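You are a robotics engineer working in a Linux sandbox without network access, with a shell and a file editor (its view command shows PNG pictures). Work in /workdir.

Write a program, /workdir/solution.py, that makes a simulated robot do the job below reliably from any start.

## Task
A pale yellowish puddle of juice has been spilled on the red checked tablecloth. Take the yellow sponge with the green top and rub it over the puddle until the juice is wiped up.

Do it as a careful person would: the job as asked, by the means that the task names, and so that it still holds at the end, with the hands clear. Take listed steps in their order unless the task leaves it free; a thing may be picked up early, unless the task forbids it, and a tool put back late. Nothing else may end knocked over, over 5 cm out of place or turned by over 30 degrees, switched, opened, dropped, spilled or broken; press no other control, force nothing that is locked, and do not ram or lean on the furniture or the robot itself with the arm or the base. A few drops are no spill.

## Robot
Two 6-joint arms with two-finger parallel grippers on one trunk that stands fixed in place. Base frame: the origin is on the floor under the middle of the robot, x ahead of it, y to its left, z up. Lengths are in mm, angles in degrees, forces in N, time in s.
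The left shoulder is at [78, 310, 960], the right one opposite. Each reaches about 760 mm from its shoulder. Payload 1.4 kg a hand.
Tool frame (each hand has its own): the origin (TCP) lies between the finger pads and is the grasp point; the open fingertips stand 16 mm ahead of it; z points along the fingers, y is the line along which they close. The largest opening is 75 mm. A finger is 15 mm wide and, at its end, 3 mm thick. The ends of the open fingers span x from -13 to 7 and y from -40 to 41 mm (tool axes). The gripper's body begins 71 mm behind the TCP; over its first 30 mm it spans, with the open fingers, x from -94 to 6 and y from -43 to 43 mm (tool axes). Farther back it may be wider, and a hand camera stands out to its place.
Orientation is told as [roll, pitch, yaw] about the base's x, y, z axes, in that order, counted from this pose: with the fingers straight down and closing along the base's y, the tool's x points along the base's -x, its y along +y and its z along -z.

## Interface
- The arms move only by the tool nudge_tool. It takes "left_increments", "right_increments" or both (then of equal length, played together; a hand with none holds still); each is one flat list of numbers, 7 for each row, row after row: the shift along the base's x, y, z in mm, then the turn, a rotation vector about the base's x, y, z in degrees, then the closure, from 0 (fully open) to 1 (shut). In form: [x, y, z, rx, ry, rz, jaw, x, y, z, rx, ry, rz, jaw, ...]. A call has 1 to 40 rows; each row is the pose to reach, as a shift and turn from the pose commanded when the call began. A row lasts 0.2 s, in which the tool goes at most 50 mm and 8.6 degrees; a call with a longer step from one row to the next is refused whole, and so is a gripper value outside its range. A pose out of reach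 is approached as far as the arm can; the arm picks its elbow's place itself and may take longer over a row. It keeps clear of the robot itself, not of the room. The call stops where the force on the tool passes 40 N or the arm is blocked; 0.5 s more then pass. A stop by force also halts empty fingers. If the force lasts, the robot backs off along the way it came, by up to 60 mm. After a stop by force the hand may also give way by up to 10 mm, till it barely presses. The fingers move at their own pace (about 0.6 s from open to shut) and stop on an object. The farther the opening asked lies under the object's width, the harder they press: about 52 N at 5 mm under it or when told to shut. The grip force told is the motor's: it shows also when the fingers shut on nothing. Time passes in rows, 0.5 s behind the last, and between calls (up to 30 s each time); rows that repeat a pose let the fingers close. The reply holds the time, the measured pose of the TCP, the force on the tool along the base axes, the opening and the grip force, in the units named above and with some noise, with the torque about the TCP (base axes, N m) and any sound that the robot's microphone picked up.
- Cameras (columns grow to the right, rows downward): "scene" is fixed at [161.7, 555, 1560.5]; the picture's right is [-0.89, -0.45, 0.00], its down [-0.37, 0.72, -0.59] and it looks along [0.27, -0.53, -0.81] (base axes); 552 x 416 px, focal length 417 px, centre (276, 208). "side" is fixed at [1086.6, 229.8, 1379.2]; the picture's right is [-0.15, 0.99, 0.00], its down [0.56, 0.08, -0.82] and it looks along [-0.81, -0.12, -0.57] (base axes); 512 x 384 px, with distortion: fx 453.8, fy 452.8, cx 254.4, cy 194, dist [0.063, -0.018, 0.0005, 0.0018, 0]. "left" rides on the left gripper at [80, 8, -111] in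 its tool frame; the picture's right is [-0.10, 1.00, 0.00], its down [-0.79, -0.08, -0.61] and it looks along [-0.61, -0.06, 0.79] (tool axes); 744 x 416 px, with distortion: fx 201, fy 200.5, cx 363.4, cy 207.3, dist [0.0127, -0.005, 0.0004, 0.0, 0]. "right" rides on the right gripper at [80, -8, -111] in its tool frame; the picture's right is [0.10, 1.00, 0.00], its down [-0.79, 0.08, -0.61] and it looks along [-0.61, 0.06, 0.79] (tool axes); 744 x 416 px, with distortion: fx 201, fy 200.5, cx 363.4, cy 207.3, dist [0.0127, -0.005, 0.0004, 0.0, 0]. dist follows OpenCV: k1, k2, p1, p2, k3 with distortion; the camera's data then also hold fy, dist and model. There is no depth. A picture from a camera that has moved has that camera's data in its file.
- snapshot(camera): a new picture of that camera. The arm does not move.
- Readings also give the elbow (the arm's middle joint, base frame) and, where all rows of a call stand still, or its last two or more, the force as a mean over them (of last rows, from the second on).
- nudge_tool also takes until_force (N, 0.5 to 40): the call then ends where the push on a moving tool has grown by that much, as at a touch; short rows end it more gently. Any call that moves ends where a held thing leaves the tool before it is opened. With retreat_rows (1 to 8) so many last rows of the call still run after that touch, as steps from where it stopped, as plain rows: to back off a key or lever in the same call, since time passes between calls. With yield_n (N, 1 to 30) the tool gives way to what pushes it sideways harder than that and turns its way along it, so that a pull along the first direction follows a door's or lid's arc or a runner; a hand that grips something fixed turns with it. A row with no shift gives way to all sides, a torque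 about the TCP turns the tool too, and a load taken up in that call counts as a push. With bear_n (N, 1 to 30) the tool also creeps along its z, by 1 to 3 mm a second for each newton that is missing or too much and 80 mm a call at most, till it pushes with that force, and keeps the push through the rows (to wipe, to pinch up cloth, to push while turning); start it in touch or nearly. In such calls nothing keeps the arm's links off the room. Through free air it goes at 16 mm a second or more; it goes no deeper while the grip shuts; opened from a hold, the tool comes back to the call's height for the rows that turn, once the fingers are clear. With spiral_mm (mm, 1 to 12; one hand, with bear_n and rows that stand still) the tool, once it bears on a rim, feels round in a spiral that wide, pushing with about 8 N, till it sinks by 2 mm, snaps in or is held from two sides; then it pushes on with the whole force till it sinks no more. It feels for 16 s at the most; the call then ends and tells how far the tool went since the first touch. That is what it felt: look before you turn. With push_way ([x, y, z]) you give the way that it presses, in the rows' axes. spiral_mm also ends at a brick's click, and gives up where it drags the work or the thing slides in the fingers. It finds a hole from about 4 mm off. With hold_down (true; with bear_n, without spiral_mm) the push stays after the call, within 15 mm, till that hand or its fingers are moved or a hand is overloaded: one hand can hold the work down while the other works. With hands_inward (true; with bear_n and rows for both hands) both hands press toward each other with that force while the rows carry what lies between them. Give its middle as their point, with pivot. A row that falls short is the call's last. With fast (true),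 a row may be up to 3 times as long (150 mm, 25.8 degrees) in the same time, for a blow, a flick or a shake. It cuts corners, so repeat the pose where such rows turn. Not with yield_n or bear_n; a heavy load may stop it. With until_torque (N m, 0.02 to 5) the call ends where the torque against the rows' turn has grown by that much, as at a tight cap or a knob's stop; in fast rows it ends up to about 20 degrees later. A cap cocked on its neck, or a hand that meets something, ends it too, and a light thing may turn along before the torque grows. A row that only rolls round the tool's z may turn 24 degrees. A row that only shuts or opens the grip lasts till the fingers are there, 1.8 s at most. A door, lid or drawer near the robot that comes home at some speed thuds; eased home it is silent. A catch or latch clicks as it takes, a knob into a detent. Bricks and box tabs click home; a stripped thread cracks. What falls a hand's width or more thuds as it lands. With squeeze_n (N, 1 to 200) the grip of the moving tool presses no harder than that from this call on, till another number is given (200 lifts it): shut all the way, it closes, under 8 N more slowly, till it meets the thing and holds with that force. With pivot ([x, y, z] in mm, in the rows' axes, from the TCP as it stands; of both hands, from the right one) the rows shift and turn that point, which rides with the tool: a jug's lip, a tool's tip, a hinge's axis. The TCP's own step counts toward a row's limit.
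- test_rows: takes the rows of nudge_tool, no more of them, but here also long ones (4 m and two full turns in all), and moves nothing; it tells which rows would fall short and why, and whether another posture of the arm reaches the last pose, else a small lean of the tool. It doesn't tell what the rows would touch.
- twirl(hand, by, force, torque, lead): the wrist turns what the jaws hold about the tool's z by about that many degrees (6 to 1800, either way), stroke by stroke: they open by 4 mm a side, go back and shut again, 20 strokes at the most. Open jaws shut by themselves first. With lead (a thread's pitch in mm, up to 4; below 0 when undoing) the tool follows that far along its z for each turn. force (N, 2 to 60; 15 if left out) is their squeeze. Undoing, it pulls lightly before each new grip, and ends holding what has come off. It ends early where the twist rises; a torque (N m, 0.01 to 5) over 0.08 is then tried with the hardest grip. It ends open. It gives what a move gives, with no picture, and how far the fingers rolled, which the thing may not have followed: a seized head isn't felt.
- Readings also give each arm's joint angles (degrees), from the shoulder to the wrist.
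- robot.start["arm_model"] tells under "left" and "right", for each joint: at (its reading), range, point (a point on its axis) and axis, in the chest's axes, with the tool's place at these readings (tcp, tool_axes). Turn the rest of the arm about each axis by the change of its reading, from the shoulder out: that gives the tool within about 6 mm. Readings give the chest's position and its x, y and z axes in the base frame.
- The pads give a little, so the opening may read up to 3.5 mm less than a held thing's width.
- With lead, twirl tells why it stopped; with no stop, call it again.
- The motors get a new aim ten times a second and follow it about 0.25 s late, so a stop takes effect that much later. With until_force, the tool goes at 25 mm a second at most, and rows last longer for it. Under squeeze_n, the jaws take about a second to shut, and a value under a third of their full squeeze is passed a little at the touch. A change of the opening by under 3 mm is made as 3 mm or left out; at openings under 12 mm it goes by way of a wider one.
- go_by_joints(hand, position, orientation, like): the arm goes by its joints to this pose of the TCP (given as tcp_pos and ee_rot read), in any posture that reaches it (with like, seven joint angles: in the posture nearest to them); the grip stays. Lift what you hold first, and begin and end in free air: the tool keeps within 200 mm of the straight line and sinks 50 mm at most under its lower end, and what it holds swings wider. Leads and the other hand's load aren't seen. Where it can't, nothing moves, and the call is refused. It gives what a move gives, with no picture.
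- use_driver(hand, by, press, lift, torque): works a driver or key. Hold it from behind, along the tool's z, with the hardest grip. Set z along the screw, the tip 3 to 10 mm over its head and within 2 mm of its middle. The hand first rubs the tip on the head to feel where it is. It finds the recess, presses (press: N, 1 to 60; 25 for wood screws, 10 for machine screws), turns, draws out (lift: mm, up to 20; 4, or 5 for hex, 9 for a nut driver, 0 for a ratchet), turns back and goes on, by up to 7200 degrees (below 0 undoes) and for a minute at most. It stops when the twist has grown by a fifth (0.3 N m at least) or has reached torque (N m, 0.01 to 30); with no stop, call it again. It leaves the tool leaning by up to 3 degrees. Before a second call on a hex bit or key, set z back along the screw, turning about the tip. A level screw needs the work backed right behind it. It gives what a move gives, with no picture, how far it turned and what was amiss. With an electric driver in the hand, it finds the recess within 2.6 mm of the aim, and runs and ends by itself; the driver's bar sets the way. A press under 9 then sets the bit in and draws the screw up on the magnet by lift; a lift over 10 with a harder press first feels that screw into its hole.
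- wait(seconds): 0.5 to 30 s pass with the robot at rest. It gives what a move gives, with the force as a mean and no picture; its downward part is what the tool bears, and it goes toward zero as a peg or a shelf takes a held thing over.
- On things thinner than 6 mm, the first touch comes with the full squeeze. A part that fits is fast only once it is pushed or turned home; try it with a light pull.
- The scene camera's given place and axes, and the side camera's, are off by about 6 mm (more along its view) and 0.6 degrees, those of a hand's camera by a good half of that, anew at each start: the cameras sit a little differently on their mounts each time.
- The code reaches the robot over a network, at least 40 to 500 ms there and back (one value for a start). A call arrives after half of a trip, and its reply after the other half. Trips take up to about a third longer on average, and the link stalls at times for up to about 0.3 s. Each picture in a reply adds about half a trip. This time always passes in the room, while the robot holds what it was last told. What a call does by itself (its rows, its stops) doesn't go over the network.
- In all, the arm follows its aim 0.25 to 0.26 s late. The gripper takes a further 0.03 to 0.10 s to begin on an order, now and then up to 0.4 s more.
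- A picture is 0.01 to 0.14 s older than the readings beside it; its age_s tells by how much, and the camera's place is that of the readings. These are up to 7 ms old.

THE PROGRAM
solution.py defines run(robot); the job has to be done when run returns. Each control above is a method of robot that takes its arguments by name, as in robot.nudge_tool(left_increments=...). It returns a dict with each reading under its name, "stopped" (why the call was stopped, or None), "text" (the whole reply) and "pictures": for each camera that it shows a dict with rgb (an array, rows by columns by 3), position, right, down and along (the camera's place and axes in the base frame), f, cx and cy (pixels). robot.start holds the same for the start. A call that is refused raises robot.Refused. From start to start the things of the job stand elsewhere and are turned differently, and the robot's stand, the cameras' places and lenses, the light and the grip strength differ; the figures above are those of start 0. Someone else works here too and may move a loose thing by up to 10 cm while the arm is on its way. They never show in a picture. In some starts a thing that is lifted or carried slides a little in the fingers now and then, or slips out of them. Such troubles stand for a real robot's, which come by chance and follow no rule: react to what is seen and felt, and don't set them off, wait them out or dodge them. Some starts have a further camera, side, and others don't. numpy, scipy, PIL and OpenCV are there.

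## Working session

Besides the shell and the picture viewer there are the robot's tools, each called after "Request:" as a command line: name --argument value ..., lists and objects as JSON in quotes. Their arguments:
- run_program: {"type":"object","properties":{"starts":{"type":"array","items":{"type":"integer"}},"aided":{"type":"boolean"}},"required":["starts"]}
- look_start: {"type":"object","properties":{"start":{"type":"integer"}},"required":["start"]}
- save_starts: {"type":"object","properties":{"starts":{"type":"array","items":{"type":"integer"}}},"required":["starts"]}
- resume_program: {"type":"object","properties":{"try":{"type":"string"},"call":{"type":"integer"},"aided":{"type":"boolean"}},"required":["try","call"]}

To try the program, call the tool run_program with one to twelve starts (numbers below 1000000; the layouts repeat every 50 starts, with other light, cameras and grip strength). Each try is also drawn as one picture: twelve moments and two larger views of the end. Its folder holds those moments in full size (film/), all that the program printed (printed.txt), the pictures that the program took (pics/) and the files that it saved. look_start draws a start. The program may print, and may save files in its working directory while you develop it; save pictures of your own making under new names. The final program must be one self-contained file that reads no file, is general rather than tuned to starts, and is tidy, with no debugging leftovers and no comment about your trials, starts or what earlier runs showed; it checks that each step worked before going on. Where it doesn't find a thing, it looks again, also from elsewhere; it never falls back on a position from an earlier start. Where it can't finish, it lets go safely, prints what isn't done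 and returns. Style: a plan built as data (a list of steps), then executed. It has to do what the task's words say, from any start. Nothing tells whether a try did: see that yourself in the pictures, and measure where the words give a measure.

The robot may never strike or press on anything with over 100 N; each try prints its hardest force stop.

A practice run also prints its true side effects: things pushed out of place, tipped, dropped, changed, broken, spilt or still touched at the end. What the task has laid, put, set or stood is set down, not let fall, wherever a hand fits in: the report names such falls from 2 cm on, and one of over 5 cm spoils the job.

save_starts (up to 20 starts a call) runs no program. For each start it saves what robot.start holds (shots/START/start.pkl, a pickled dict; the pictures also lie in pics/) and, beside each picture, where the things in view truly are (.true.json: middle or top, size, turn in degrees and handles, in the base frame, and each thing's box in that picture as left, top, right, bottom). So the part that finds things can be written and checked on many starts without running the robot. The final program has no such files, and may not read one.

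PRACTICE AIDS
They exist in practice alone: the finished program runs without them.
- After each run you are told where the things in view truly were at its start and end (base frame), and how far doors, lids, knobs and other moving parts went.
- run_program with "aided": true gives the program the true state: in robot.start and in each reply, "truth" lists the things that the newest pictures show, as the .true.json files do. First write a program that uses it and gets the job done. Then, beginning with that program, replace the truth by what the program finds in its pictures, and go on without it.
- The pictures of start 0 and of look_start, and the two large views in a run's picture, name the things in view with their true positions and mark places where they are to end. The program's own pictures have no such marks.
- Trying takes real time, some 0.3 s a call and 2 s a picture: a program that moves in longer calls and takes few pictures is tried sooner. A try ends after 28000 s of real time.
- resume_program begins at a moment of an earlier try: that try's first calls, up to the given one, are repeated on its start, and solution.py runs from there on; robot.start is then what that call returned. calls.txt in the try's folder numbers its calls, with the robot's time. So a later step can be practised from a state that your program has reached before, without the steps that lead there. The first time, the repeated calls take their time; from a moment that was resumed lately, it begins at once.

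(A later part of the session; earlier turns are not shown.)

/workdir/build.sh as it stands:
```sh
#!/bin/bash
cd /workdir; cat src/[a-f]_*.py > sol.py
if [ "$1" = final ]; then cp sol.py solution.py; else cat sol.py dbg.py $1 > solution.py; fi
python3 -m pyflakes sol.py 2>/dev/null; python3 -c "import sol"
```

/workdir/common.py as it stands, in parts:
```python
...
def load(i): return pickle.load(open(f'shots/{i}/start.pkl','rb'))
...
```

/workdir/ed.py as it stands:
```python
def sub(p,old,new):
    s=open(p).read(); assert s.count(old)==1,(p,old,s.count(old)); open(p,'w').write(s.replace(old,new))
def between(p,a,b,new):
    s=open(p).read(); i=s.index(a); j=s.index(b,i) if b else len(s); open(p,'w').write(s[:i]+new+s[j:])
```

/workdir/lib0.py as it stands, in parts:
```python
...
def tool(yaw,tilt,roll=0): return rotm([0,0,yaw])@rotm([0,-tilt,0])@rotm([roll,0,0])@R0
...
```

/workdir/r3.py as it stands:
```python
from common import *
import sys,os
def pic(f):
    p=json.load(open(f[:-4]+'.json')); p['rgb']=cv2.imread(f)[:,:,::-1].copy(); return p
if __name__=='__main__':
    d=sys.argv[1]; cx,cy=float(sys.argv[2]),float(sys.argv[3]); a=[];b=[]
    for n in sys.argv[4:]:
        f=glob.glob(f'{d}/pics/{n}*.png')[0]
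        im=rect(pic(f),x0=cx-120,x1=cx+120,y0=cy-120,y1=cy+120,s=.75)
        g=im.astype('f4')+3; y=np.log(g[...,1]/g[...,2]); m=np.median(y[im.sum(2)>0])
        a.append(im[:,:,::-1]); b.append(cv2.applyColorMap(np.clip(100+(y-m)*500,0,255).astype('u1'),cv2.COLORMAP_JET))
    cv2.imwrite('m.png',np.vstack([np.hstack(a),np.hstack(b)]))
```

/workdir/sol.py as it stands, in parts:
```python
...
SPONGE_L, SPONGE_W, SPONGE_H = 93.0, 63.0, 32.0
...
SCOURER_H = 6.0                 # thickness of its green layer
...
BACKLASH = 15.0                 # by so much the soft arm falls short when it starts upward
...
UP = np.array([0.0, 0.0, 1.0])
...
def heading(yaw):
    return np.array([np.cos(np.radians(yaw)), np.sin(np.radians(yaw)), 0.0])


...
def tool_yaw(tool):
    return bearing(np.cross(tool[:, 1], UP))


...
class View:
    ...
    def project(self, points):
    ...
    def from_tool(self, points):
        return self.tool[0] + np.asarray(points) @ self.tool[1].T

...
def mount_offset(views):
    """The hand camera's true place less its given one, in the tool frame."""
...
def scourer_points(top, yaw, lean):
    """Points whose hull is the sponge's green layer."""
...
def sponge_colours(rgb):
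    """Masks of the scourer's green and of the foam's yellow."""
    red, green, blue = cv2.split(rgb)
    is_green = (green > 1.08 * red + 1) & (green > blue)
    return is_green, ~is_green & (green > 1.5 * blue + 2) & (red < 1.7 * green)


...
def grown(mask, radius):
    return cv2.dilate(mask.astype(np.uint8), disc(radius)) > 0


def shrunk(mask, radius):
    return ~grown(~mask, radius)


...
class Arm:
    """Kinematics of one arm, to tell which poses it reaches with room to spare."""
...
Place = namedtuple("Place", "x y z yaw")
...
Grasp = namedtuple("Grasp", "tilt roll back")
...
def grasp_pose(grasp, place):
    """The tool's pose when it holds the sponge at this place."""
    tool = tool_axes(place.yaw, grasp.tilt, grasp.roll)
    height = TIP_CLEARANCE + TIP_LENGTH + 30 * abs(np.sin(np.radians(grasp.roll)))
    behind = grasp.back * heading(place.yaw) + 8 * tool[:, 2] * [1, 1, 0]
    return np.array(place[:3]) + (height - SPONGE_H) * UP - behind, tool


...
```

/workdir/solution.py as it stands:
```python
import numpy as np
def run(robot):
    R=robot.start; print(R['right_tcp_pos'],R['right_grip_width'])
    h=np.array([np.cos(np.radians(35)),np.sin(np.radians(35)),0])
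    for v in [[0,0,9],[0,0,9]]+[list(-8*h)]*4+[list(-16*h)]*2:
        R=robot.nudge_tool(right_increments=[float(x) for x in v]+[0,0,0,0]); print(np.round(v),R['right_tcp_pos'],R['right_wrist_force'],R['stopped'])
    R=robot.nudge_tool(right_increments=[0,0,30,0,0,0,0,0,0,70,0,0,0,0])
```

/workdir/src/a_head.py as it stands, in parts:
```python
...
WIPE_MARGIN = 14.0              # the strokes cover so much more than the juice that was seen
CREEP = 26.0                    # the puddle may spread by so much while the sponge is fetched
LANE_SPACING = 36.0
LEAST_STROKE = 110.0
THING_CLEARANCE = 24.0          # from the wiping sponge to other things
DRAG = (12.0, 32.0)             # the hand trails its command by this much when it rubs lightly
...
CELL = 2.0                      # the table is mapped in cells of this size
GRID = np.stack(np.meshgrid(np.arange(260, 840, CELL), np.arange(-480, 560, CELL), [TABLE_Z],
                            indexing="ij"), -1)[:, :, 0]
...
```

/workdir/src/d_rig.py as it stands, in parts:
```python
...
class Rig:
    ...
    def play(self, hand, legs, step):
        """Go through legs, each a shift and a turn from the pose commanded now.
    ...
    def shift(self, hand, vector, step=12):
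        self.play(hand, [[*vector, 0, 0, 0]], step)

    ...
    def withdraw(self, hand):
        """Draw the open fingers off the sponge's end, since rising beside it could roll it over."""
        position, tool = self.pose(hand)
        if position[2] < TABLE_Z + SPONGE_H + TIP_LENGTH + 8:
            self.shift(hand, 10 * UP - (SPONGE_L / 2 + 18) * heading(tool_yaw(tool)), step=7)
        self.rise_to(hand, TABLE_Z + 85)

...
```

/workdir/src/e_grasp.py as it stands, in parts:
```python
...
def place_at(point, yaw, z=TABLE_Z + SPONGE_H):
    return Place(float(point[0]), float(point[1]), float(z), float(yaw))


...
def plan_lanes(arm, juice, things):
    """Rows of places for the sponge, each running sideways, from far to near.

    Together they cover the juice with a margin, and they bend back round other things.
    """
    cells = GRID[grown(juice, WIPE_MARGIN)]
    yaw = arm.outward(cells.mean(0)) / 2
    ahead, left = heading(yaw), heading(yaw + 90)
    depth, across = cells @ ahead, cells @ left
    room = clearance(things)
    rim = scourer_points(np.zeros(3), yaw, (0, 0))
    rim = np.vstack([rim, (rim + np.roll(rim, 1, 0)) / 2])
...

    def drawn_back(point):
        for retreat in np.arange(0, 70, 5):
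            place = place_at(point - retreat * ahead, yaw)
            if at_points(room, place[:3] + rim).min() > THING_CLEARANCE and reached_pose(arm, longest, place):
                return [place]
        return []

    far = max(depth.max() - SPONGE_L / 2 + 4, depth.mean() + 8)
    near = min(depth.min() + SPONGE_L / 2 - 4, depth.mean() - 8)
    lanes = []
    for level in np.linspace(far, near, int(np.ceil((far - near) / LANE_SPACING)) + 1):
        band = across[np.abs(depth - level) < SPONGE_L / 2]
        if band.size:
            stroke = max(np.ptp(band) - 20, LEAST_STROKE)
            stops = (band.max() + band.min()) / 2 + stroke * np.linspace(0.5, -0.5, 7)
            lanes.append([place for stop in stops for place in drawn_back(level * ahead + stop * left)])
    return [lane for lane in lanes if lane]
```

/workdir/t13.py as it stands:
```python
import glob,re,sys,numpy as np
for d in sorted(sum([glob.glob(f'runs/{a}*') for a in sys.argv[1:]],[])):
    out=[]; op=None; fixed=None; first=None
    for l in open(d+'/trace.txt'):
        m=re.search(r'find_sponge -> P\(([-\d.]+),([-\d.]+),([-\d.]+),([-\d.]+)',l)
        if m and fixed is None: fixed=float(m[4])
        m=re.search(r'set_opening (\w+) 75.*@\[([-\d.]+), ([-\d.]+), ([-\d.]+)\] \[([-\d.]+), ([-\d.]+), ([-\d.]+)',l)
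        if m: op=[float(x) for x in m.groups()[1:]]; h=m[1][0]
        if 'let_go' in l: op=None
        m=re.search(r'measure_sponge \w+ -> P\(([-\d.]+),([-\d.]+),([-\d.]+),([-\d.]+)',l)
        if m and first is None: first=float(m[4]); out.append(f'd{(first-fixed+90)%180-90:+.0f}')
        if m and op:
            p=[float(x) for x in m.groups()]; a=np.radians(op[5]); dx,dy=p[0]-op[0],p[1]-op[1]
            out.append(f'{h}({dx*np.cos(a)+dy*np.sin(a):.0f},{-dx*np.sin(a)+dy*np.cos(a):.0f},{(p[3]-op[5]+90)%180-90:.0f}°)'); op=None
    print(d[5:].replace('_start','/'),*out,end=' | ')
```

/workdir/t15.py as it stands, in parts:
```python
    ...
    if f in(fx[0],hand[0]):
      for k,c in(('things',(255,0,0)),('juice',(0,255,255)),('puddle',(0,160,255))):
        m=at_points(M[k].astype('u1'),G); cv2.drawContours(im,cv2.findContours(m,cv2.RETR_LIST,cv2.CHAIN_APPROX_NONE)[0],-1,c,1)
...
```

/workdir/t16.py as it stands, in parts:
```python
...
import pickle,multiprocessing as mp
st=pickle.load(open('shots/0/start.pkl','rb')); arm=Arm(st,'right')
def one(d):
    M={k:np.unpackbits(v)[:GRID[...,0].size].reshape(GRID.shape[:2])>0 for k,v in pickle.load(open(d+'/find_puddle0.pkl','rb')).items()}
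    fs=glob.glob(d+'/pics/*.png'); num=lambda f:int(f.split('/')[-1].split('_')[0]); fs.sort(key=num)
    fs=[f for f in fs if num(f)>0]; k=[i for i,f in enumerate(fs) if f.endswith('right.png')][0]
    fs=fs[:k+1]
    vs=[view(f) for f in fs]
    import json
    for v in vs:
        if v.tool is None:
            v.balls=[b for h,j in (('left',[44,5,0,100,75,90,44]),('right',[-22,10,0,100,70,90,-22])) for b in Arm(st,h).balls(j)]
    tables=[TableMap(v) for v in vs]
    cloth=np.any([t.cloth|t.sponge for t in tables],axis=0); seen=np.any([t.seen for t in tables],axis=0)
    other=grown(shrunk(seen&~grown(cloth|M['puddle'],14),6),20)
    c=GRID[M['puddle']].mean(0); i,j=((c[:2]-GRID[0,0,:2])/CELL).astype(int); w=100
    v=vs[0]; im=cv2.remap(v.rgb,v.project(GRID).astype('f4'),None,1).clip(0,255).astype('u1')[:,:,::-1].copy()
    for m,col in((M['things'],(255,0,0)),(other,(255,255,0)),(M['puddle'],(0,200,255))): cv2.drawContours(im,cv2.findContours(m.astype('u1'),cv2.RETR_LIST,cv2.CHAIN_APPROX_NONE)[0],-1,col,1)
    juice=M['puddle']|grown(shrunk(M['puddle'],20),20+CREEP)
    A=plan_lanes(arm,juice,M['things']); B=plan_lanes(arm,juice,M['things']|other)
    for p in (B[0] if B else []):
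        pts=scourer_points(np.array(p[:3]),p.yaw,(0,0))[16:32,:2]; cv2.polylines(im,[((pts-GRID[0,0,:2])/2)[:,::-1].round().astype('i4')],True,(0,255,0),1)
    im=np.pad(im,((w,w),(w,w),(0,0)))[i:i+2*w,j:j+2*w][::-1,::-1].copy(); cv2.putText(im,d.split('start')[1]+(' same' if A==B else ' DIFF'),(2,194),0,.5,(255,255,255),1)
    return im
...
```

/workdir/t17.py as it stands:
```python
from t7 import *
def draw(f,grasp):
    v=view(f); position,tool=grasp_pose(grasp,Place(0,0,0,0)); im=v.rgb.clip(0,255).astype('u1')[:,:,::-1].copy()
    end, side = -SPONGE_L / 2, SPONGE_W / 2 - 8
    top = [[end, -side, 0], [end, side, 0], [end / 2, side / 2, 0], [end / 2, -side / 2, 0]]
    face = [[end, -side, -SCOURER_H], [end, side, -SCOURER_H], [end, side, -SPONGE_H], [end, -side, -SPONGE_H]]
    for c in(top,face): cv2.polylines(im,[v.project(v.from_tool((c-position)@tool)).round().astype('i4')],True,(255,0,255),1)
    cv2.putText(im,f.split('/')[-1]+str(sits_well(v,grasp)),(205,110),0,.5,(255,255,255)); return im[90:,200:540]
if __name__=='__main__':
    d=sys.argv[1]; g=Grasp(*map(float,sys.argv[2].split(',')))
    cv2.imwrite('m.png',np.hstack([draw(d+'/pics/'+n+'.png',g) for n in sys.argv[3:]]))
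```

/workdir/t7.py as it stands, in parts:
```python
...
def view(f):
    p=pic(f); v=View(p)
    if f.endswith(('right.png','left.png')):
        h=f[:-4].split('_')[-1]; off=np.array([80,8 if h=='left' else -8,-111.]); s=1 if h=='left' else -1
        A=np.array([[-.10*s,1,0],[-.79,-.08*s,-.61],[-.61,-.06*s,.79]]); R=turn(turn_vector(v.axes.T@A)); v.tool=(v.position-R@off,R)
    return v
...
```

Request:
resume_program --try "018_start11" --call 86

```text
start 11: the program ran to its end; ended at 158 s after 9 calls; force stops 0; side effects: none; picture: runs/019_start11/film.png
truly, at the start (base frame, mm): sponge middle [531.0, 77.0, 776.0]; turmeric slice middle [647.0, 136.0, 767.0], turned 50.0 degrees; turmeric slice middle [652.0, 170.0, 768.0], turned 120.0 degrees; white lid middle [655.0, -335.0, 875.0], turned -90.0 degrees; chilli middle [659.0, 47.0, 764.0], turned -90.0 degrees; chilli middle [658.0, -85.0, 763.0], turned -89.0 degrees; turmeric slice middle [669.0, 153.0, 773.0], turned -170.0 degrees; blue saucer middle [665.0, 145.0, 769.0], turned -90.0 degrees; turmeric root middle [659.0, -184.0, 768.0], turned -90.0 degrees; turmeric root middle [648.0, -231.0, 768.0], turned -90.0 degrees; turmeric slice middle [668.0, 150.0, 768.0], turned -90.0 degrees; chilli middle [658.0, 16.0, 763.0], turned -93.0 degrees; chilli middle [659.0, -51.0, 764.0], turned -90.0 degrees; turmeric slice middle [676.0, 128.0, 769.0], turned -20.0 degrees; ginger slice middle [649.0, 269.0, 768.0], turned -20.0 degrees; chilli middle [659.0, -23.0, 763.0], turned -95.0 degrees
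truly, at the end (base frame, mm): sponge middle [485.0, 104.0, 776.0]; chilli middle [659.0, 47.0, 764.0], turned -90.0 degrees; turmeric slice middle [647.0, 136.0, 767.0], turned 50.0 degrees; chilli middle [658.0, 16.0, 763.0], turned -93.0 degrees; chilli middle [659.0, -23.0, 763.0], turned -95.0 degrees; turmeric slice middle [652.0, 170.0, 768.0], turned 120.0 degrees; blue saucer middle [665.0, 145.0, 769.0], turned -90.0 degrees; chilli middle [659.0, -51.0, 764.0], turned -90.0 degrees; turmeric slice middle [669.0, 153.0, 773.0], turned -170.0 degrees; turmeric slice middle [668.0, 150.0, 768.0], turned -90.0 degrees; turmeric slice middle [676.0, 128.0, 769.0], turned -20.0 degrees; chilli middle [658.0, -85.0, 763.0], turned -89.0 degrees; ginger slice middle [649.0, 269.0, 768.0], turned -20.0 degrees; ginger slice middle [677.0, 259.0, 767.0], turned 50.0 degrees; white saucer middle [665.0, 280.0, 769.0], turned -90.0 degrees; ginger slice middle [654.0, 297.0, 773.0], turned -170.0 degrees
[485.5, 107.1, 791.8] 74.6
[0 0 9] [484.6, 106.0, 792.6] [-0.8, -0.2, -0.6] None
[0 0 9] [483.4, 104.7, 795.0] [-4.9, -4.9, -0.9] None
[-7. -5. -0.] [476.5, 98.8, 790.7] [6.6, 5.9, -1.6] None
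[-7. -5. -0.] [470.5, 93.7, 791.5] [7.2, 7.3, -1.3] None
[-7. -5. -0.] [464.9, 88.6, 791.5] [7.3, 6.6, -1.6] None
[-7. -5. -0.] [458.8, 84.2, 792.7] [9.2, 9.3, -3.3] None
[-13.  -9.  -0.] [446.6, 74.6, 793.7] [6.7, 6.0, -1.5] None
[-13.  -9.  -0.] [432.2, 65.6, 794.6] [6.2, 6.3, -2.0] None
```

```bash
cd /workdir; python3 - <<'E'
from ed import *
sub('src/d_rig.py','''        """Draw the open fingers off the sponge's end, since rising beside it could roll it over."""
''','''        """Draw the open fingers off the sponge's end, since rising beside it could roll it over.

        The joints' backlash is taken up first, or the hand would sink on the way.
        """
''')
sub('src/d_rig.py','''            self.shift(hand, 10 * UP - (SPONGE_L / 2 + 18) * heading(tool_yaw(tool)), step=7)
''','''            up, back = (BACKLASH + 4) * UP, 3 * UP - (SPONGE_L / 2 + 18) * heading(tool_yaw(tool))
            self.play(hand, [[*up, 0, 0, 0], [*(up + back), 0, 0, 0]], step=7)
''')
E
./build.sh; echo ok
```

```text
ok
```

Request:
run_program --starts '[123400,234502,345603,456705,567807,678910,789012,890114,901216,112320,223424,334527]'

```text
start 123400: the program ran to its end; ended at 110 s after 68 calls; force stops 0; side effects: none; picture: runs/020_start123400/film.png
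truly, at the start (base frame, mm): sponge middle [524.0, 10.0, 776.0]; chilli middle [708.0, -185.0, 763.0], turned -89.0 degrees; chilli middle [709.0, -151.0, 764.0], turned -90.0 degrees; chilli middle [709.0, -123.0, 763.0], turned -95.0 degrees; turmeric root middle [709.0, -284.0, 768.0], turned -90.0 degrees; chilli middle [708.0, -84.0, 763.0], turned -93.0 degrees; chilli middle [709.0, -53.0, 764.0], turned -90.0 degrees; white lid middle [705.0, -435.0, 875.0], turned -90.0 degrees
truly, at the end (base frame, mm): sponge middle [524.0, 11.0, 776.0]; white lid middle [705.0, -435.0, 875.0], turned -90.0 degrees; empty jar middle [705.0, -435.0, 819.0], turned -90.0 degrees; turmeric root middle [698.0, -331.0, 768.0], turned -90.0 degrees
Done: the juice is wiped up and the sponge is put back

start 234502: the program ran to its end; ended at 192 s after 108 calls; force stops 0; side effects: none; picture: runs/020_start234502/film.png
truly, at the start (base frame, mm): sponge middle [435.0, 190.0, 776.0]; ginger slice middle [654.0, 197.0, 773.0], turned -170.0 degrees; candle middle [640.0, 315.0, 782.0], turned -90.0 degrees; ginger slice middle [652.0, 198.0, 768.0], turned -90.0 degrees; ginger slice middle [649.0, 169.0, 768.0], turned -20.0 degrees; white saucer middle [665.0, 180.0, 769.0], turned -90.0 degrees; ginger slice middle [677.0, 159.0, 767.0], turned 50.0 degrees; ginger slice middle [683.0, 190.0, 768.0], turned 120.0 degrees; turmeric slice middle [652.0, 70.0, 768.0], turned 120.0 degrees; turmeric slice middle [647.0, 36.0, 767.0], turned 50.0 degrees; turmeric slice middle [669.0, 53.0, 773.0], turned -170.0 degrees; turmeric slice middle [668.0, 50.0, 768.0], turned -90.0 degrees; blue saucer middle [665.0, 45.0, 769.0], turned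 -90.0 degrees; chilli middle [658.0, -84.0, 763.0], turned -93.0 degrees; chilli middle [659.0, -123.0, 763.0], turned -95.0 degrees; turmeric slice middle [676.0, 28.0, 769.0], turned -20.0 degrees
truly, at the end (base frame, mm): sponge middle [432.0, 189.0, 776.0]; empty jar middle [655.0, -435.0, 819.0], turned -90.0 degrees; turmeric root middle [648.0, -331.0, 768.0], turned -90.0 degrees; turmeric root middle [659.0, -284.0, 768.0], turned -90.0 degrees; lemon wedge middle [671.0, 531.0, 770.0], turned -85.0 degrees; lemon wedge middle [672.0, 577.0, 770.0], turned -98.0 degrees
Done: the juice is wiped up and the sponge is put back

start 345603: the program ran to its end; ended at 111 s after 69 calls; force stops 0; side effects: none; picture: runs/020_start345603/film.png
truly, at the start (base frame, mm): sponge middle [448.0, 139.0, 776.0]; lemon wedge middle [671.0, 581.0, 770.0], turned -85.0 degrees; candle middle [640.0, 365.0, 782.0], turned -90.0 degrees; lemon wedge middle [672.0, 627.0, 770.0], turned -98.0 degrees; steel plate middle [690.0, 605.0, 770.0], turned -90.0 degrees; lemon wedge middle [702.0, 581.0, 771.0], turned -88.0 degrees; chilli middle [658.0, -135.0, 763.0], turned -89.0 degrees; chilli middle [659.0, -101.0, 764.0], turned -90.0 degrees; lemon wedge middle [703.0, 630.0, 771.0], turned -91.0 degrees; chilli middle [659.0, -73.0, 763.0], turned -95.0 degrees; turmeric root middle [659.0, -234.0, 768.0], turned -90.0 degrees; chilli middle [658.0, -34.0, 763.0], turned -93.0 degrees; turmeric root middle [648.0, -281.0, 768.0], turned -90.0 degrees; white lid middle [655.0, -385.0, 875.0], turned -90.0 degrees
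truly, at the end (base frame, mm): sponge middle [445.0, 133.0, 776.0]; white lid middle [655.0, -385.0, 875.0], turned -90.0 degrees; empty jar middle [655.0, -385.0, 819.0], turned -90.0 degrees; turmeric root middle [648.0, -281.0, 768.0], turned -90.0 degrees; turmeric root middle [659.0, -234.0, 768.0], turned -90.0 degrees; measuring jug middle [705.0, -500.0, 818.0], turned -30.0 degrees; candle middle [640.0, 365.0, 782.0], turned -90.0 degrees; lemon wedge middle [671.0, 581.0, 770.0], turned -85.0 degrees
Done: the juice is wiped up and the sponge is put back

start 456705: the program ran to its end; ended at 209 s after 113 calls; force stops 0; side effects: none; picture: runs/020_start456705/film.png
truly, at the start (base frame, mm): sponge middle [619.0, 44.0, 776.0]; ginger slice middle [749.0, 219.0, 768.0], turned -20.0 degrees; turmeric slice middle [752.0, 120.0, 768.0], turned 120.0 degrees; turmeric slice middle [747.0, 86.0, 767.0], turned 50.0 degrees; ginger slice middle [754.0, 247.0, 773.0], turned -170.0 degrees; ginger slice middle [752.0, 248.0, 768.0], turned -90.0 degrees; turmeric slice middle [769.0, 103.0, 773.0], turned -170.0 degrees; blue saucer middle [765.0, 95.0, 769.0], turned -90.0 degrees; white saucer middle [765.0, 230.0, 769.0], turned -90.0 degrees; turmeric slice middle [768.0, 100.0, 768.0], turned -90.0 degrees
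truly, at the end (base frame, mm): sponge middle [619.0, 46.0, 776.0]
Done: the juice is wiped up and the sponge is put back

start 567807: the program ran to its end; ended at 258 s after 149 calls; force stops 0; side effects: none; picture: runs/020_start567807/film.png
truly, at the start (base frame, mm): sponge middle [642.0, 13.0, 776.0]
truly, at the end (base frame, mm): sponge middle [643.0, 9.0, 776.0]
Setback: the sponge does not sit in the right hand
Done: the juice is wiped up and the sponge is put back

start 678910: the program ran to its end; ended at 187 s after 112 calls; force stops 0; side effects: none; picture: runs/020_start678910/film.png
truly, at the start (base frame, mm): sponge middle [529.0, 271.0, 776.0]; chilli middle [709.0, -101.0, 764.0], turned -90.0 degrees; chilli middle [708.0, -135.0, 763.0], turned -89.0 degrees; chilli middle [709.0, -73.0, 763.0], turned -95.0 degrees; chilli middle [708.0, -34.0, 763.0], turned -93.0 degrees; chilli middle [709.0, -3.0, 764.0], turned -90.0 degrees
truly, at the end (base frame, mm): sponge middle [529.0, 273.0, 776.0]; empty jar middle [705.0, -385.0, 819.0], turned -90.0 degrees
Done: the juice is wiped up and the sponge is put back

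start 789012: the program ran to its end; ended at 198 s after 110 calls; force stops 0; side effects: none; picture: runs/020_start789012/film.png
truly, at the start (base frame, mm): sponge middle [547.0, 277.0, 776.0]
truly, at the end (base frame, mm): sponge middle [547.0, 276.0, 776.0]; white lid middle [705.0, -335.0, 875.0], turned -90.0 degrees; empty jar middle [705.0, -335.0, 819.0], turned -90.0 degrees
Done: the juice is wiped up and the sponge is put back

start 890114: the program ran to its end; ended at 175 s after 110 calls; force stops 0; side effects: none; picture: runs/020_start890114/film.png
truly, at the start (base frame, mm): sponge middle [565.0, 71.0, 776.0]
truly, at the end (base frame, mm): sponge middle [564.0, 74.0, 776.0]
Done: the juice is wiped up and the sponge is put back

start 901216: the program ran to its end; ended at 111 s after 64 calls; force stops 0; side effects: none; picture: runs/020_start901216/film.png
truly, at the start (base frame, mm): sponge middle [471.0, 23.0, 776.0]; turmeric root middle [698.0, -331.0, 768.0], turned -90.0 degrees; turmeric root middle [709.0, -284.0, 768.0], turned -90.0 degrees; chilli middle [708.0, -185.0, 763.0], turned -89.0 degrees; white lid middle [705.0, -435.0, 875.0], turned -90.0 degrees; chilli middle [709.0, -151.0, 764.0], turned -90.0 degrees; chilli middle [709.0, -123.0, 763.0], turned -95.0 degrees; empty jar middle [705.0, -435.0, 819.0], turned -90.0 degrees; chilli middle [708.0, -84.0, 763.0], turned -93.0 degrees; ginger slice middle [699.0, 169.0, 768.0], turned -20.0 degrees; turmeric slice middle [702.0, 70.0, 768.0], turned 120.0 degrees; turmeric slice middle [697.0, 36.0, 767.0], turned 50.0 degrees; ginger slice middle [704.0, 197.0, 773.0], turned -170.0 degrees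; ginger slice middle [702.0, 198.0, 768.0], turned -90.0 degrees; chilli middle [709.0, -53.0, 764.0], turned -90.0 degrees; white saucer middle [715.0, 180.0, 769.0], turned -90.0 degrees
truly, at the end (base frame, mm): sponge middle [466.0, 24.0, 776.0]; white lid middle [705.0, -435.0, 875.0], turned -90.0 degrees; empty jar middle [705.0, -435.0, 819.0], turned -90.0 degrees; turmeric root middle [698.0, -331.0, 768.0], turned -90.0 degrees
Done: the juice is wiped up and the sponge is put back

start 112320: the program ran to its end; ended at 175 s after 114 calls; force stops 0; side effects: none; picture: runs/020_start112320/film.png
truly, at the start (base frame, mm): sponge middle [589.0, 217.0, 776.0]; chilli middle [708.0, -85.0, 763.0], turned -89.0 degrees; chilli middle [709.0, -51.0, 764.0], turned -90.0 degrees; chilli middle [709.0, -23.0, 763.0], turned -95.0 degrees; chilli middle [708.0, 16.0, 763.0], turned -93.0 degrees; turmeric root middle [709.0, -184.0, 768.0], turned -90.0 degrees; chilli middle [709.0, 47.0, 764.0], turned -90.0 degrees; turmeric root middle [698.0, -231.0, 768.0], turned -90.0 degrees
truly, at the end (base frame, mm): sponge middle [594.0, 211.0, 776.0]; white lid middle [705.0, -335.0, 875.0], turned -90.0 degrees; empty jar middle [705.0, -335.0, 819.0], turned -90.0 degrees
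Done: the juice is wiped up and the sponge is put back

start 223424: the program ran to its end; ended at 199 s after 126 calls; force stops 0; side effects: none; picture: runs/020_start223424/film.png
truly, at the start (base frame, mm): sponge middle [629.0, 237.0, 776.0]
truly, at the end (base frame, mm): sponge middle [630.0, 236.0, 776.0]
Done: the juice is wiped up and the sponge is put back

start 334527: the program ran to its end; ended at 109 s after 69 calls; force stops 0; side effects: none; picture: runs/020_start334527/film.png
truly, at the start (base frame, mm): sponge middle [608.0, -22.0, 776.0]
truly, at the end (base frame, mm): sponge middle [605.0, -21.0, 776.0]
Done: the juice is wiped up and the sponge is put back
```

```bash
cd /workdir; grep -B7 -A8 "check_hold.*EXC" runs/020_start567807/trace.txt | cut -c1-165; python3 t12.py 020; cp m.png m1.png; python3 t14.py 017 018 020; cp m.png m2.png; python3 t13.py 020 | tail -14
```

```text
[91.7] lower_to right 804.1 ->  @[637.5, -49.3, 805.0] [4.9, -40.0, 4.3] F[0.1, 0.0, 2.5] g37.2/7.0 
[95.1] touch_down right ->  @[639.4, -48.4, 800.0] [5.2, -40.5, 4.2] F[7.2, 4.4, 1.8] g37.4/8.0 
   stroke [645.6, -221.1, 796.5] [9.1, -41.8, 4.1] [-0.6, 3.7, 1.4] 37.2 7.5
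[99.6] check_hold right ->  @[645.6, -221.1, 796.5] [9.1, -41.8, 4.1] F[-0.6, 3.7, 1.4] g37.2/7.5 0 Grasp(tilt=40, roll=4, back=0) 
   stroke [607.8, -68.9, 800.7] [3.5, -41.6, 3.9] [-4.6, -4.5, 2.4] 37.2 7.5
[104.7] check_hold right ->  @[607.8, -68.9, 800.7] [3.5, -41.6, 3.9] F[-4.6, -4.5, 2.4] g37.2/7.5 0 Grasp(tilt=40, roll=4, back=0) 
   stroke [594.8, -231.0, 795.8] [9.2, -41.7, 4.0] [-1.3, 2.5, 1.1] 37.2 6.9
[110.0] check_hold right -> EXC @[594.8, -231.0, 795.8] [9.2, -41.7, 4.0] F[-1.3, 2.5, 1.1] g37.2/6.9 0 Grasp(tilt=40, roll=4, back=0) 
[110.0] wipe -> EXC  
[110.0] lower_to right 804.1 ->  @[594.8, -231.0, 795.8] [9.2, -41.7, 4.0] F[-1.3, 2.5, 1.1] g37.2/6.9 
[111.4] set_opening right 75.0 ->  @[594.0, -248.8, 793.0] [6.2, -40.9, 4.0] F[-4.1, 0.8, 1.8] g75.0/0.1 
   stroke [522.1, -258.4, 803.1] [5.4, -38.4, 4.3] [4.1, 0.1, -1.2] 75.0 0.1
[116.4] withdraw right ->  @[521.0, -259.3, 858.1] [5.3, -38.6, 4.4] F[-1.4, 0.7, -1.7] g75.0/0.1 
[119.0] move right [300.0, -400.0, 960.0] .. ->  @[303.1, -401.1, 964.2] [0.1, -0.3, 0.1] F[1.4, -0.5, -2.5] g75.0/0.1 
[119.0] let_go ->   
[119.0] find_sponge -> P(589,-255,792.0,12)  
020/112320 d-2 l(7,-1,-1°) r(11,-2,1°) l(1,-7,-11°) | 020/123400 d-2 r(8,-2,-0°) | 020/223424 d+0 l(8,-1,-6°) r(21,-1,0°) l(8,-2,-6°) | 020/234502 d-1 l(3,0,1°) r(-3,4,9°) l(1,-0,-0°) | 020/334527 d+1 r(7,4,-0°) | 020/345603 d-1 r(4,-2,8°) | 020/456705 d+1 l(0,2,-1°) r(-0,4,16°) l(4,2,0°) | 020/567807 d+1 l(25,-5,-8°) r(10,-0,6°) l(17,-4,-6°) | 020/678910 d-1 l(2,0,-0°) r(2,-1,7°) l(7,-1,-0°) | 020/789012 d-1 l(3,-0,0°) r(1,4,9°) l(3,0,-0°) | 020/890114 d-5 l(2,-6,-4°) r(3,-0,6°) l(-1,-3,3°) | 020/901216 d-2 r(-1,-1,10°) | 
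```

View /workdir/m1.png

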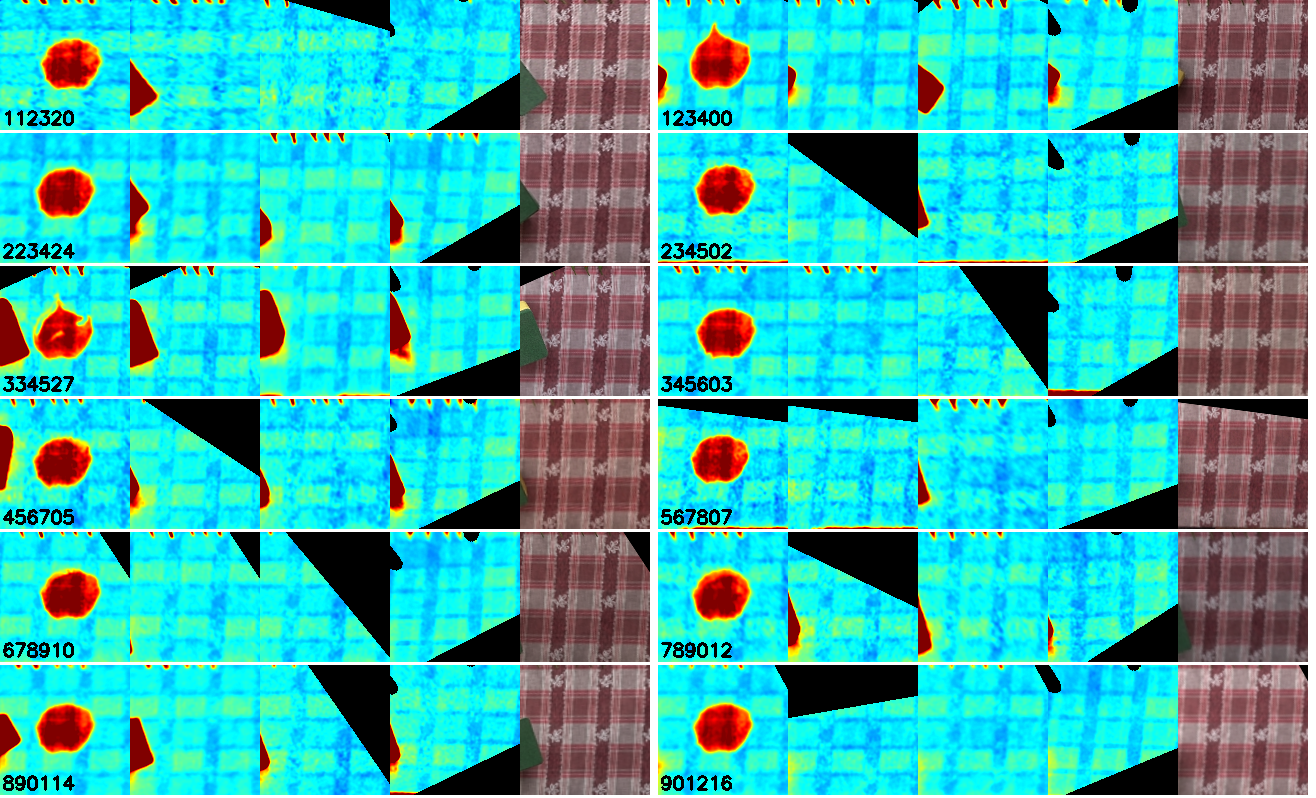

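View /workdir/m2.png

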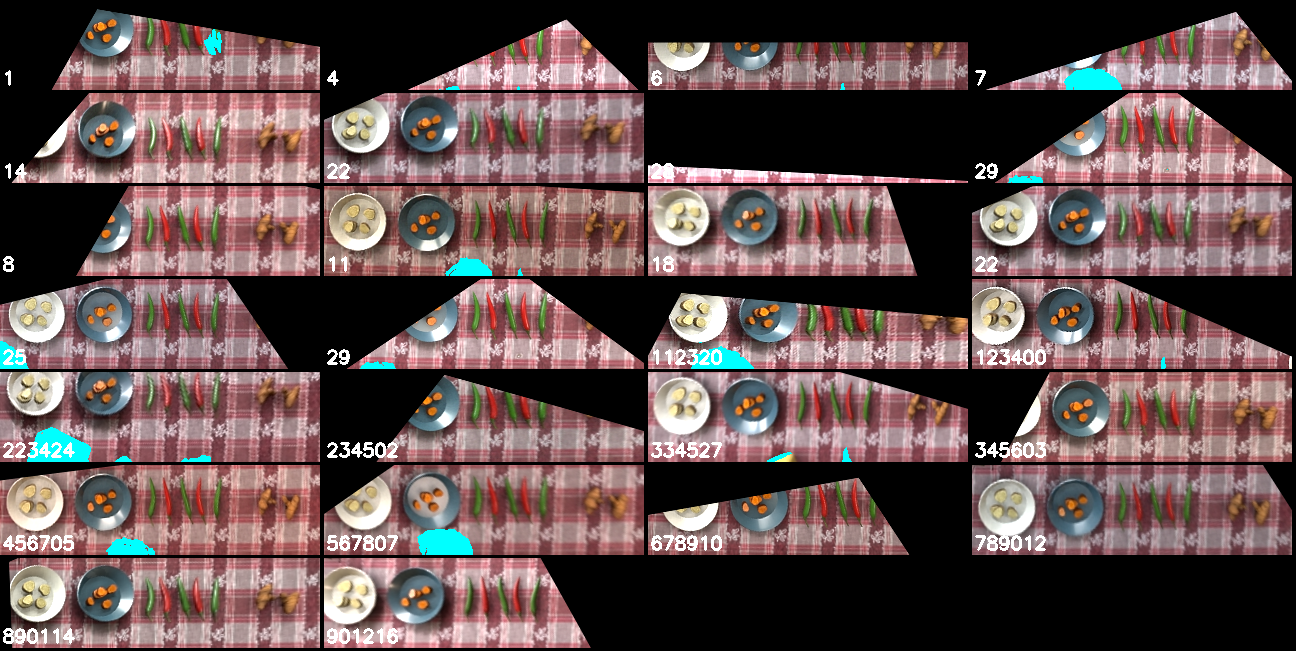

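```bash
cd /workdir; sed -i "s/(('things',(255,0,0))/(('things',(255,0,0))/" t15.py; python3 t15.py runs/017_start1 >/dev/null; python3 - <<'E'
from t7 import *
from t17 import draw
import json
m=cv2.imread('m.png'); top=np.hstack([m[20:300,100:560],m[20:300,730:1190],m[560:840,100:540]])
d='runs/017_start1'; L=[l for l in open(d+'/trace.txt') if 'check_hold right' in l or 'touch_down' in l]
print(''.join(l[:110]+'\n' for l in L[4:8]))
def near(d,p): return min(glob.glob(d+'/pics/*right.png'),key=lambda f:np.linalg.norm(view(f).tool[0]-p))
p=np.array(eval(re.search(r'@(\[.*?\])',L[5]).group(1))); f=near(d,p); print(f)
a=cv2.imread(f)[:326,100:780]; a=np.pad(a,((0,0),(0,680-a.shape[1]),(0,0)))
d='runs/020_start567807'; g=Grasp(40,4,0)
row=np.hstack([a]+[draw(near(d,np.array(q)),g) for q in([645.6,-221.1,796.5],[594.8,-231.0,795.8])])
cv2.imwrite('m.png',np.vstack([top,row]))
E
python3 - <<'E'
import json,glob
for f in glob.glob('/workdir/shots/1/*.true.json')+glob.glob('/workdir/shots/1/*/*.true.json'):
    J=json.load(open(f)); J=J if isinstance(J,list) else J.get('things',J)
    for t in J:
        if 'chilli' in str(t.get('name')): print({k:v for k,v in t.items() if k!='box'})
    break
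E
```

```text
[84.8] touch_down right ->  @[533.8, 1.9, 784.1] [0.1, -30.2, 12.5] F[-3.1, -2.2, 3.2] g37.4/8.0 

[89.2] check_hold right ->  @[563.3, -149.4, 782.8] [3.7, -31.8, 12.6] F[4.1, 5.6, 1.7] g37.4/7.5 0 Grasp(tilt
[94.0] check_hold right ->  @[511.8, -22.2, 784.3] [-2.6, -30.8, 12.6] F[-4.8, -7.9, 3.8] g37.4/8.5 0 Grasp(ti
[98.9] check_hold right ->  @[519.7, -163.6, 781.7] [4.2, -31.7, 12.5] F[2.8, 6.0, 2.6] g37.4/7.4 0 Grasp(tilt

runs/017_start1/pics/066_right.png
{'name': 'chilli', 'centre': [658.0, -34.0, 763.0], 'size': [20.0, 94.0, 10.0], 'yaw': -93.0, 'tilt': 41, 'foot_top_z': [749.0, 778.0]}
{'name': 'chilli', 'centre': [659.0, -73.0, 763.0], 'size': [24.0, 94.0, 10.0], 'yaw': -95.0, 'tilt': 45, 'foot_top_z': [744.0, 782.0]}
```

View /workdir/m.png

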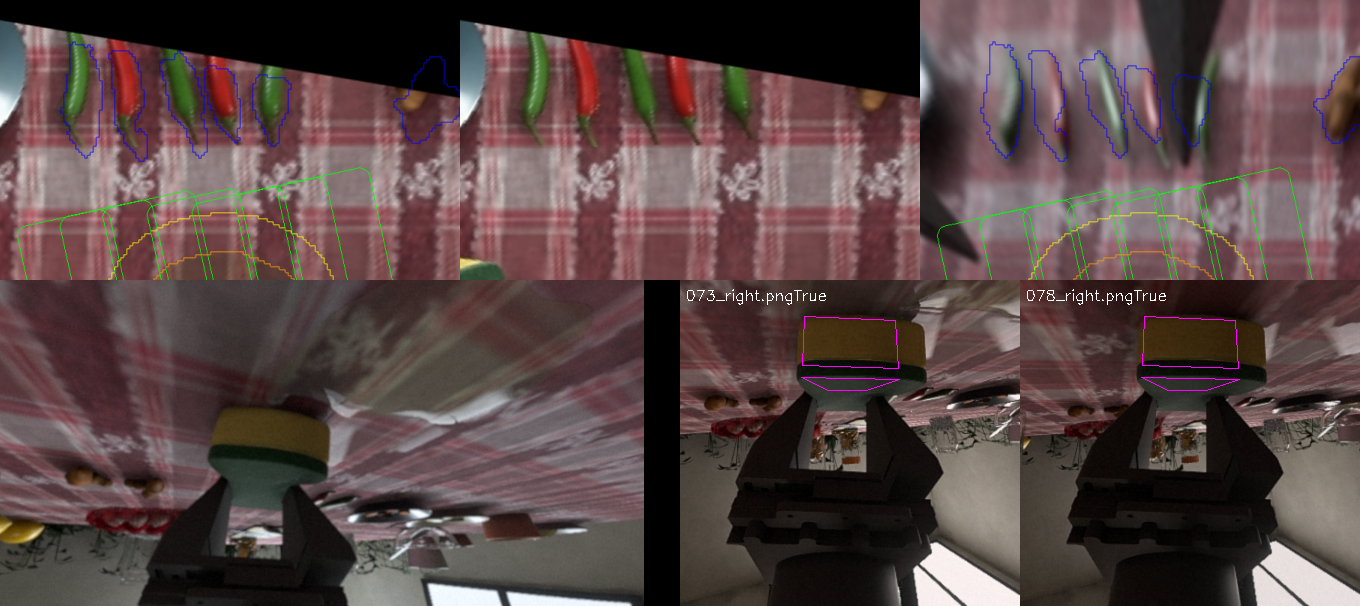

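```bash
cd /workdir; grep -n "^WIPE_MARGIN\|^CREEP\|^THING_CL" runs/015_start51/solution.py; cat > t19.py <<'E'
# shares of the hold check over all hold pictures, for variants of the green test
from t7 import *
import multiprocessing as mp
def shares(v,g):
    end, side = -SPONGE_L / 2, SPONGE_W / 2 - 8
    top = [[end, -side, 0], [end, side, 0], [end / 2, side / 2, 0], [end / 2, -side / 2, 0]]
    top2 = [[end, -side, -SCOURER_H], [end, side, -SCOURER_H], [end / 2, side / 2, 0], [end / 2, -side / 2, 0]]
    face = [[end, -side, -SCOURER_H], [end, side, -SCOURER_H], [end, side, -SPONGE_H], [end, -side, -SPONGE_H]]
    rgb=cv2.GaussianBlur(v.rgb,(0,0),1.0); green,yellow=sponge_colours(rgb); dull=rgb[...,1]>0.95*rgb[...,0]
    def sh(c,corners,slide):
        p,t=grasp_pose(g,Place(slide,0,0,0)); m=np.zeros(c.shape,'u1'); cv2.fillPoly(m,[v.project(v.from_tool((corners-p)@t)).round().astype('i4')],1); return c[m>0].mean()
    return [max(min(sh(c,T,s),sh(yellow,face,s)) for s in(0,8,-8)) for c,T in((green,top),(green,top2),(dull,top))]
def one(d):
    fs=glob.glob(d+'/pics/*.png'); V={f:view(f) for f in fs if f.endswith(('left.png','right.png'))}; R=[]
    for l in open(d+'/trace.txt'):
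        m=re.match(r'\[(.*?)\] check_hold (\w+) -> .*?@(\[.*?\]).* g([\d.]+)/([\d.]+).*Grasp\(tilt=(.*), roll=(.*), back=(.*)\)',l)
        if m and float(m[5])>2:
            p=np.array(eval(m[3])); f=min([f for f in V if f.endswith(m[2]+'.png')],key=lambda f:np.linalg.norm(V[f].tool[0]-p))
            if np.linalg.norm(V[f].tool[0]-p)<2.5: R.append(shares(V[f],Grasp(*map(float,m.group(6,7,8))))+[float(m[6])])
    R=np.array(R) if R else np.ones((1,4)); return f"{d[5:]} {R[:,:3].min(0).round(2)} t{R[R[:,0].argmin(),3]:.0f}",R[:,:3].min()
if __name__=='__main__':
    r=mp.Pool(2).map(one,[d for a in sys.argv[1:] for d in sorted(glob.glob(f'runs/{a}*'))])
    print('\n'.join(x for x,m in sorted(r,key=lambda x:x[1])[:14]))
E
python3 t19.py 014 015 017 018 020
```

```text
40:WIPE_MARGIN = 14.0              # the strokes cover so much more than the juice that was seen
42:THING_CLEARANCE = 12.0          # from the wiping sponge to other things
020_start567807 [0.43 0.61 0.81] t40
015_start63 [0.57 0.57 0.57] t10
018_start22 [0.58 0.58 0.58] t10
014_start5 [0.58 0.58 0.58] t35
015_start52 [0.59 0.59 0.59] t10
017_start29 [0.61 0.61 0.61] t10
017_start1 [0.63 0.63 0.63] t10
018_start29 [0.64 0.64 0.64] t20
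018_start25 [0.74 0.65 0.8 ] t40
020_start678910 [0.65 0.65 0.65] t10
020_start234502 [0.66 0.66 0.66] t10
015_start68 [0.68 0.68 0.68] t10
015_start59 [0.68 0.68 0.68] t20
014_start26 [0.68 0.68 0.68] t35
```

```bash
cd /workdir; cat > t20.py <<'E'
from t19 import *
d='runs/020_start567807'; fs=sorted(glob.glob(d+'/pics/*right.png')); print([f[-13:-10] for f in fs[:8]])
for sel in ([0],[0,1],[0,1,2]):
    print(sel,mount_offset([view(fs[k]) for k in sel]).round(1))
off=mount_offset([view(f) for f in fs[:3]])
for n in('073','075','076','078'):
    try: v=view(f'{d}/pics/{n}_right.png')
    except Exception: continue
    v.position=v.position+v.tool[1]@off; print(n,np.round(shares(v,Grasp(40,4,0)),2), v.rgb[193:198,360:380].mean((0,1)).round(1), v.rgb[174:180,360:380].mean((0,1)).round(1))
E
python3 t20.py
```

```text
['000', '007', '046', '048', '051', '056', '059', '062']
[0] [ 3.6 -0.3 -3.6]
[0, 1] [ 3.6  0.  -3.3]
[0, 1, 2] [ 3.3  0.  -3. ]
073 [0.29 0.69 0.94] [48.4 52.5 44.2] [ 8.  14.1  5.4]
075 [0.47 0.76 0.89] [50.6 54.9 46.6] [ 7.1 13.3  4.5]
078 [0.19 0.64 0.93] [44.1 47.3 39.6] [ 6.2 11.5  4. ]
```

```bash
cd /workdir; python3 - <<'E'
from ed import *
sub('src/a_head.py','THING_CLEARANCE = 24.0','THING_CLEARANCE = 30.0')
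sub('src/a_head.py','CREEP = 26.0','CREEP = 20.0')
sub('src/e_grasp.py','''    top = [[end, -side, 0], [end, side, 0], [end / 2, side / 2, 0], [end / 2, -side / 2, 0]]
    face = [[end, -side, -SCOURER_H], [end, side, -SCOURER_H], [end, side, -SPONGE_H], [end, -side, -SPONGE_H]]
''','''    seam = [[end, -side, -SCOURER_H], [end, side, -SCOURER_H]]
    top = seam + [[end / 2, side / 2, 0], [end / 2, -side / 2, 0]]
    face = seam + [[end, side, -SPONGE_H], [end, -side, -SPONGE_H]]
''')
sub('src/e_grasp.py','and they bend back round other things','and they bend round other things')
sub('src/e_grasp.py','''    def drawn_back(point):
        for retreat in np.arange(0, 70, 5):
            place = place_at(point - retreat * ahead, yaw)
''','''    def nearest_free(point):
        for shift in sorted(range(-65, 40, 5), key=abs):
            place = place_at(point + shift * ahead, yaw)
''')
sub('src/e_grasp.py','for place in drawn_back(','for place in nearest_free(')
E
./build.sh; cat > t21.py <<'E'
# outline of the area swept by the present lanes, over the maps of past runs
from t7 import *
import pickle,multiprocessing as mp
st=pickle.load(open('shots/0/start.pkl','rb')); arm=Arm(st,'right')
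def one(d):
    M={k:np.unpackbits(v)[:GRID[...,0].size].reshape(GRID.shape[:2])>0 for k,v in pickle.load(open(d+'/find_puddle0.pkl','rb')).items()}
    fs=glob.glob(d+'/pics/*.png'); num=lambda f:int(f.split('/')[-1].split('_')[0]); fs.sort(key=num)
    v=view([f for f in fs if num(f)>0][0])
    c=GRID[M['puddle']].mean(0); i,j=((c[:2]-GRID[0,0,:2])/CELL).astype(int); w=90
    im=cv2.remap(v.rgb,v.project(GRID).astype('f4'),None,1).clip(0,255).astype('u1')[:,:,::-1].copy()
    juice=M['puddle']|grown(shrunk(M['puddle'],20),20+CREEP); A=plan_lanes(arm,juice,M['things']); sw=np.zeros(juice.shape,'u1')
    for lane in A:
        for a,b in zip(lane,lane[1:]):
            pts=np.vstack([scourer_points(np.array(p[:3]),p.yaw,(0,0))[16:32,:2] for p in(a,b)]); cv2.fillPoly(sw,[cv2.convexHull(((pts-GRID[0,0,:2])/2)[:,::-1].round().astype('i4'))],1)
    for m,col in((M['things'],(255,0,0)),(sw,(0,255,0)),(M['puddle'],(0,200,255))): cv2.drawContours(im,cv2.findContours(m.astype('u1'),cv2.RETR_LIST,cv2.CHAIN_APPROX_NONE)[0],-1,col,1)
    im=np.pad(im,((w,w),(w,w),(0,0)))[i:i+2*w,j:j+2*w][::-1,::-1].copy(); cv2.putText(im,d.split('start')[1]+' '+''.join(str(len(l)) for l in A),(2,174),0,.5,(255,255,255),1)
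    return im
if __name__=='__main__':
    ds=[d for a in sys.argv[1:] for d in sorted(glob.glob(f'runs/{a}*'),key=lambda d:int(d.split('start')[1])) if glob.glob(d+'/find_puddle0.pkl')]
    r=mp.Pool(2).map(one,ds)
    while len(r)%7: r.append(r[0]*0)
    cv2.imwrite('m.png',np.vstack([np.hstack(r[k:k+7]) for k in range(0,len(r),7)]))
E
python3 t21.py 014 017 020
```

```text
(no output)
```

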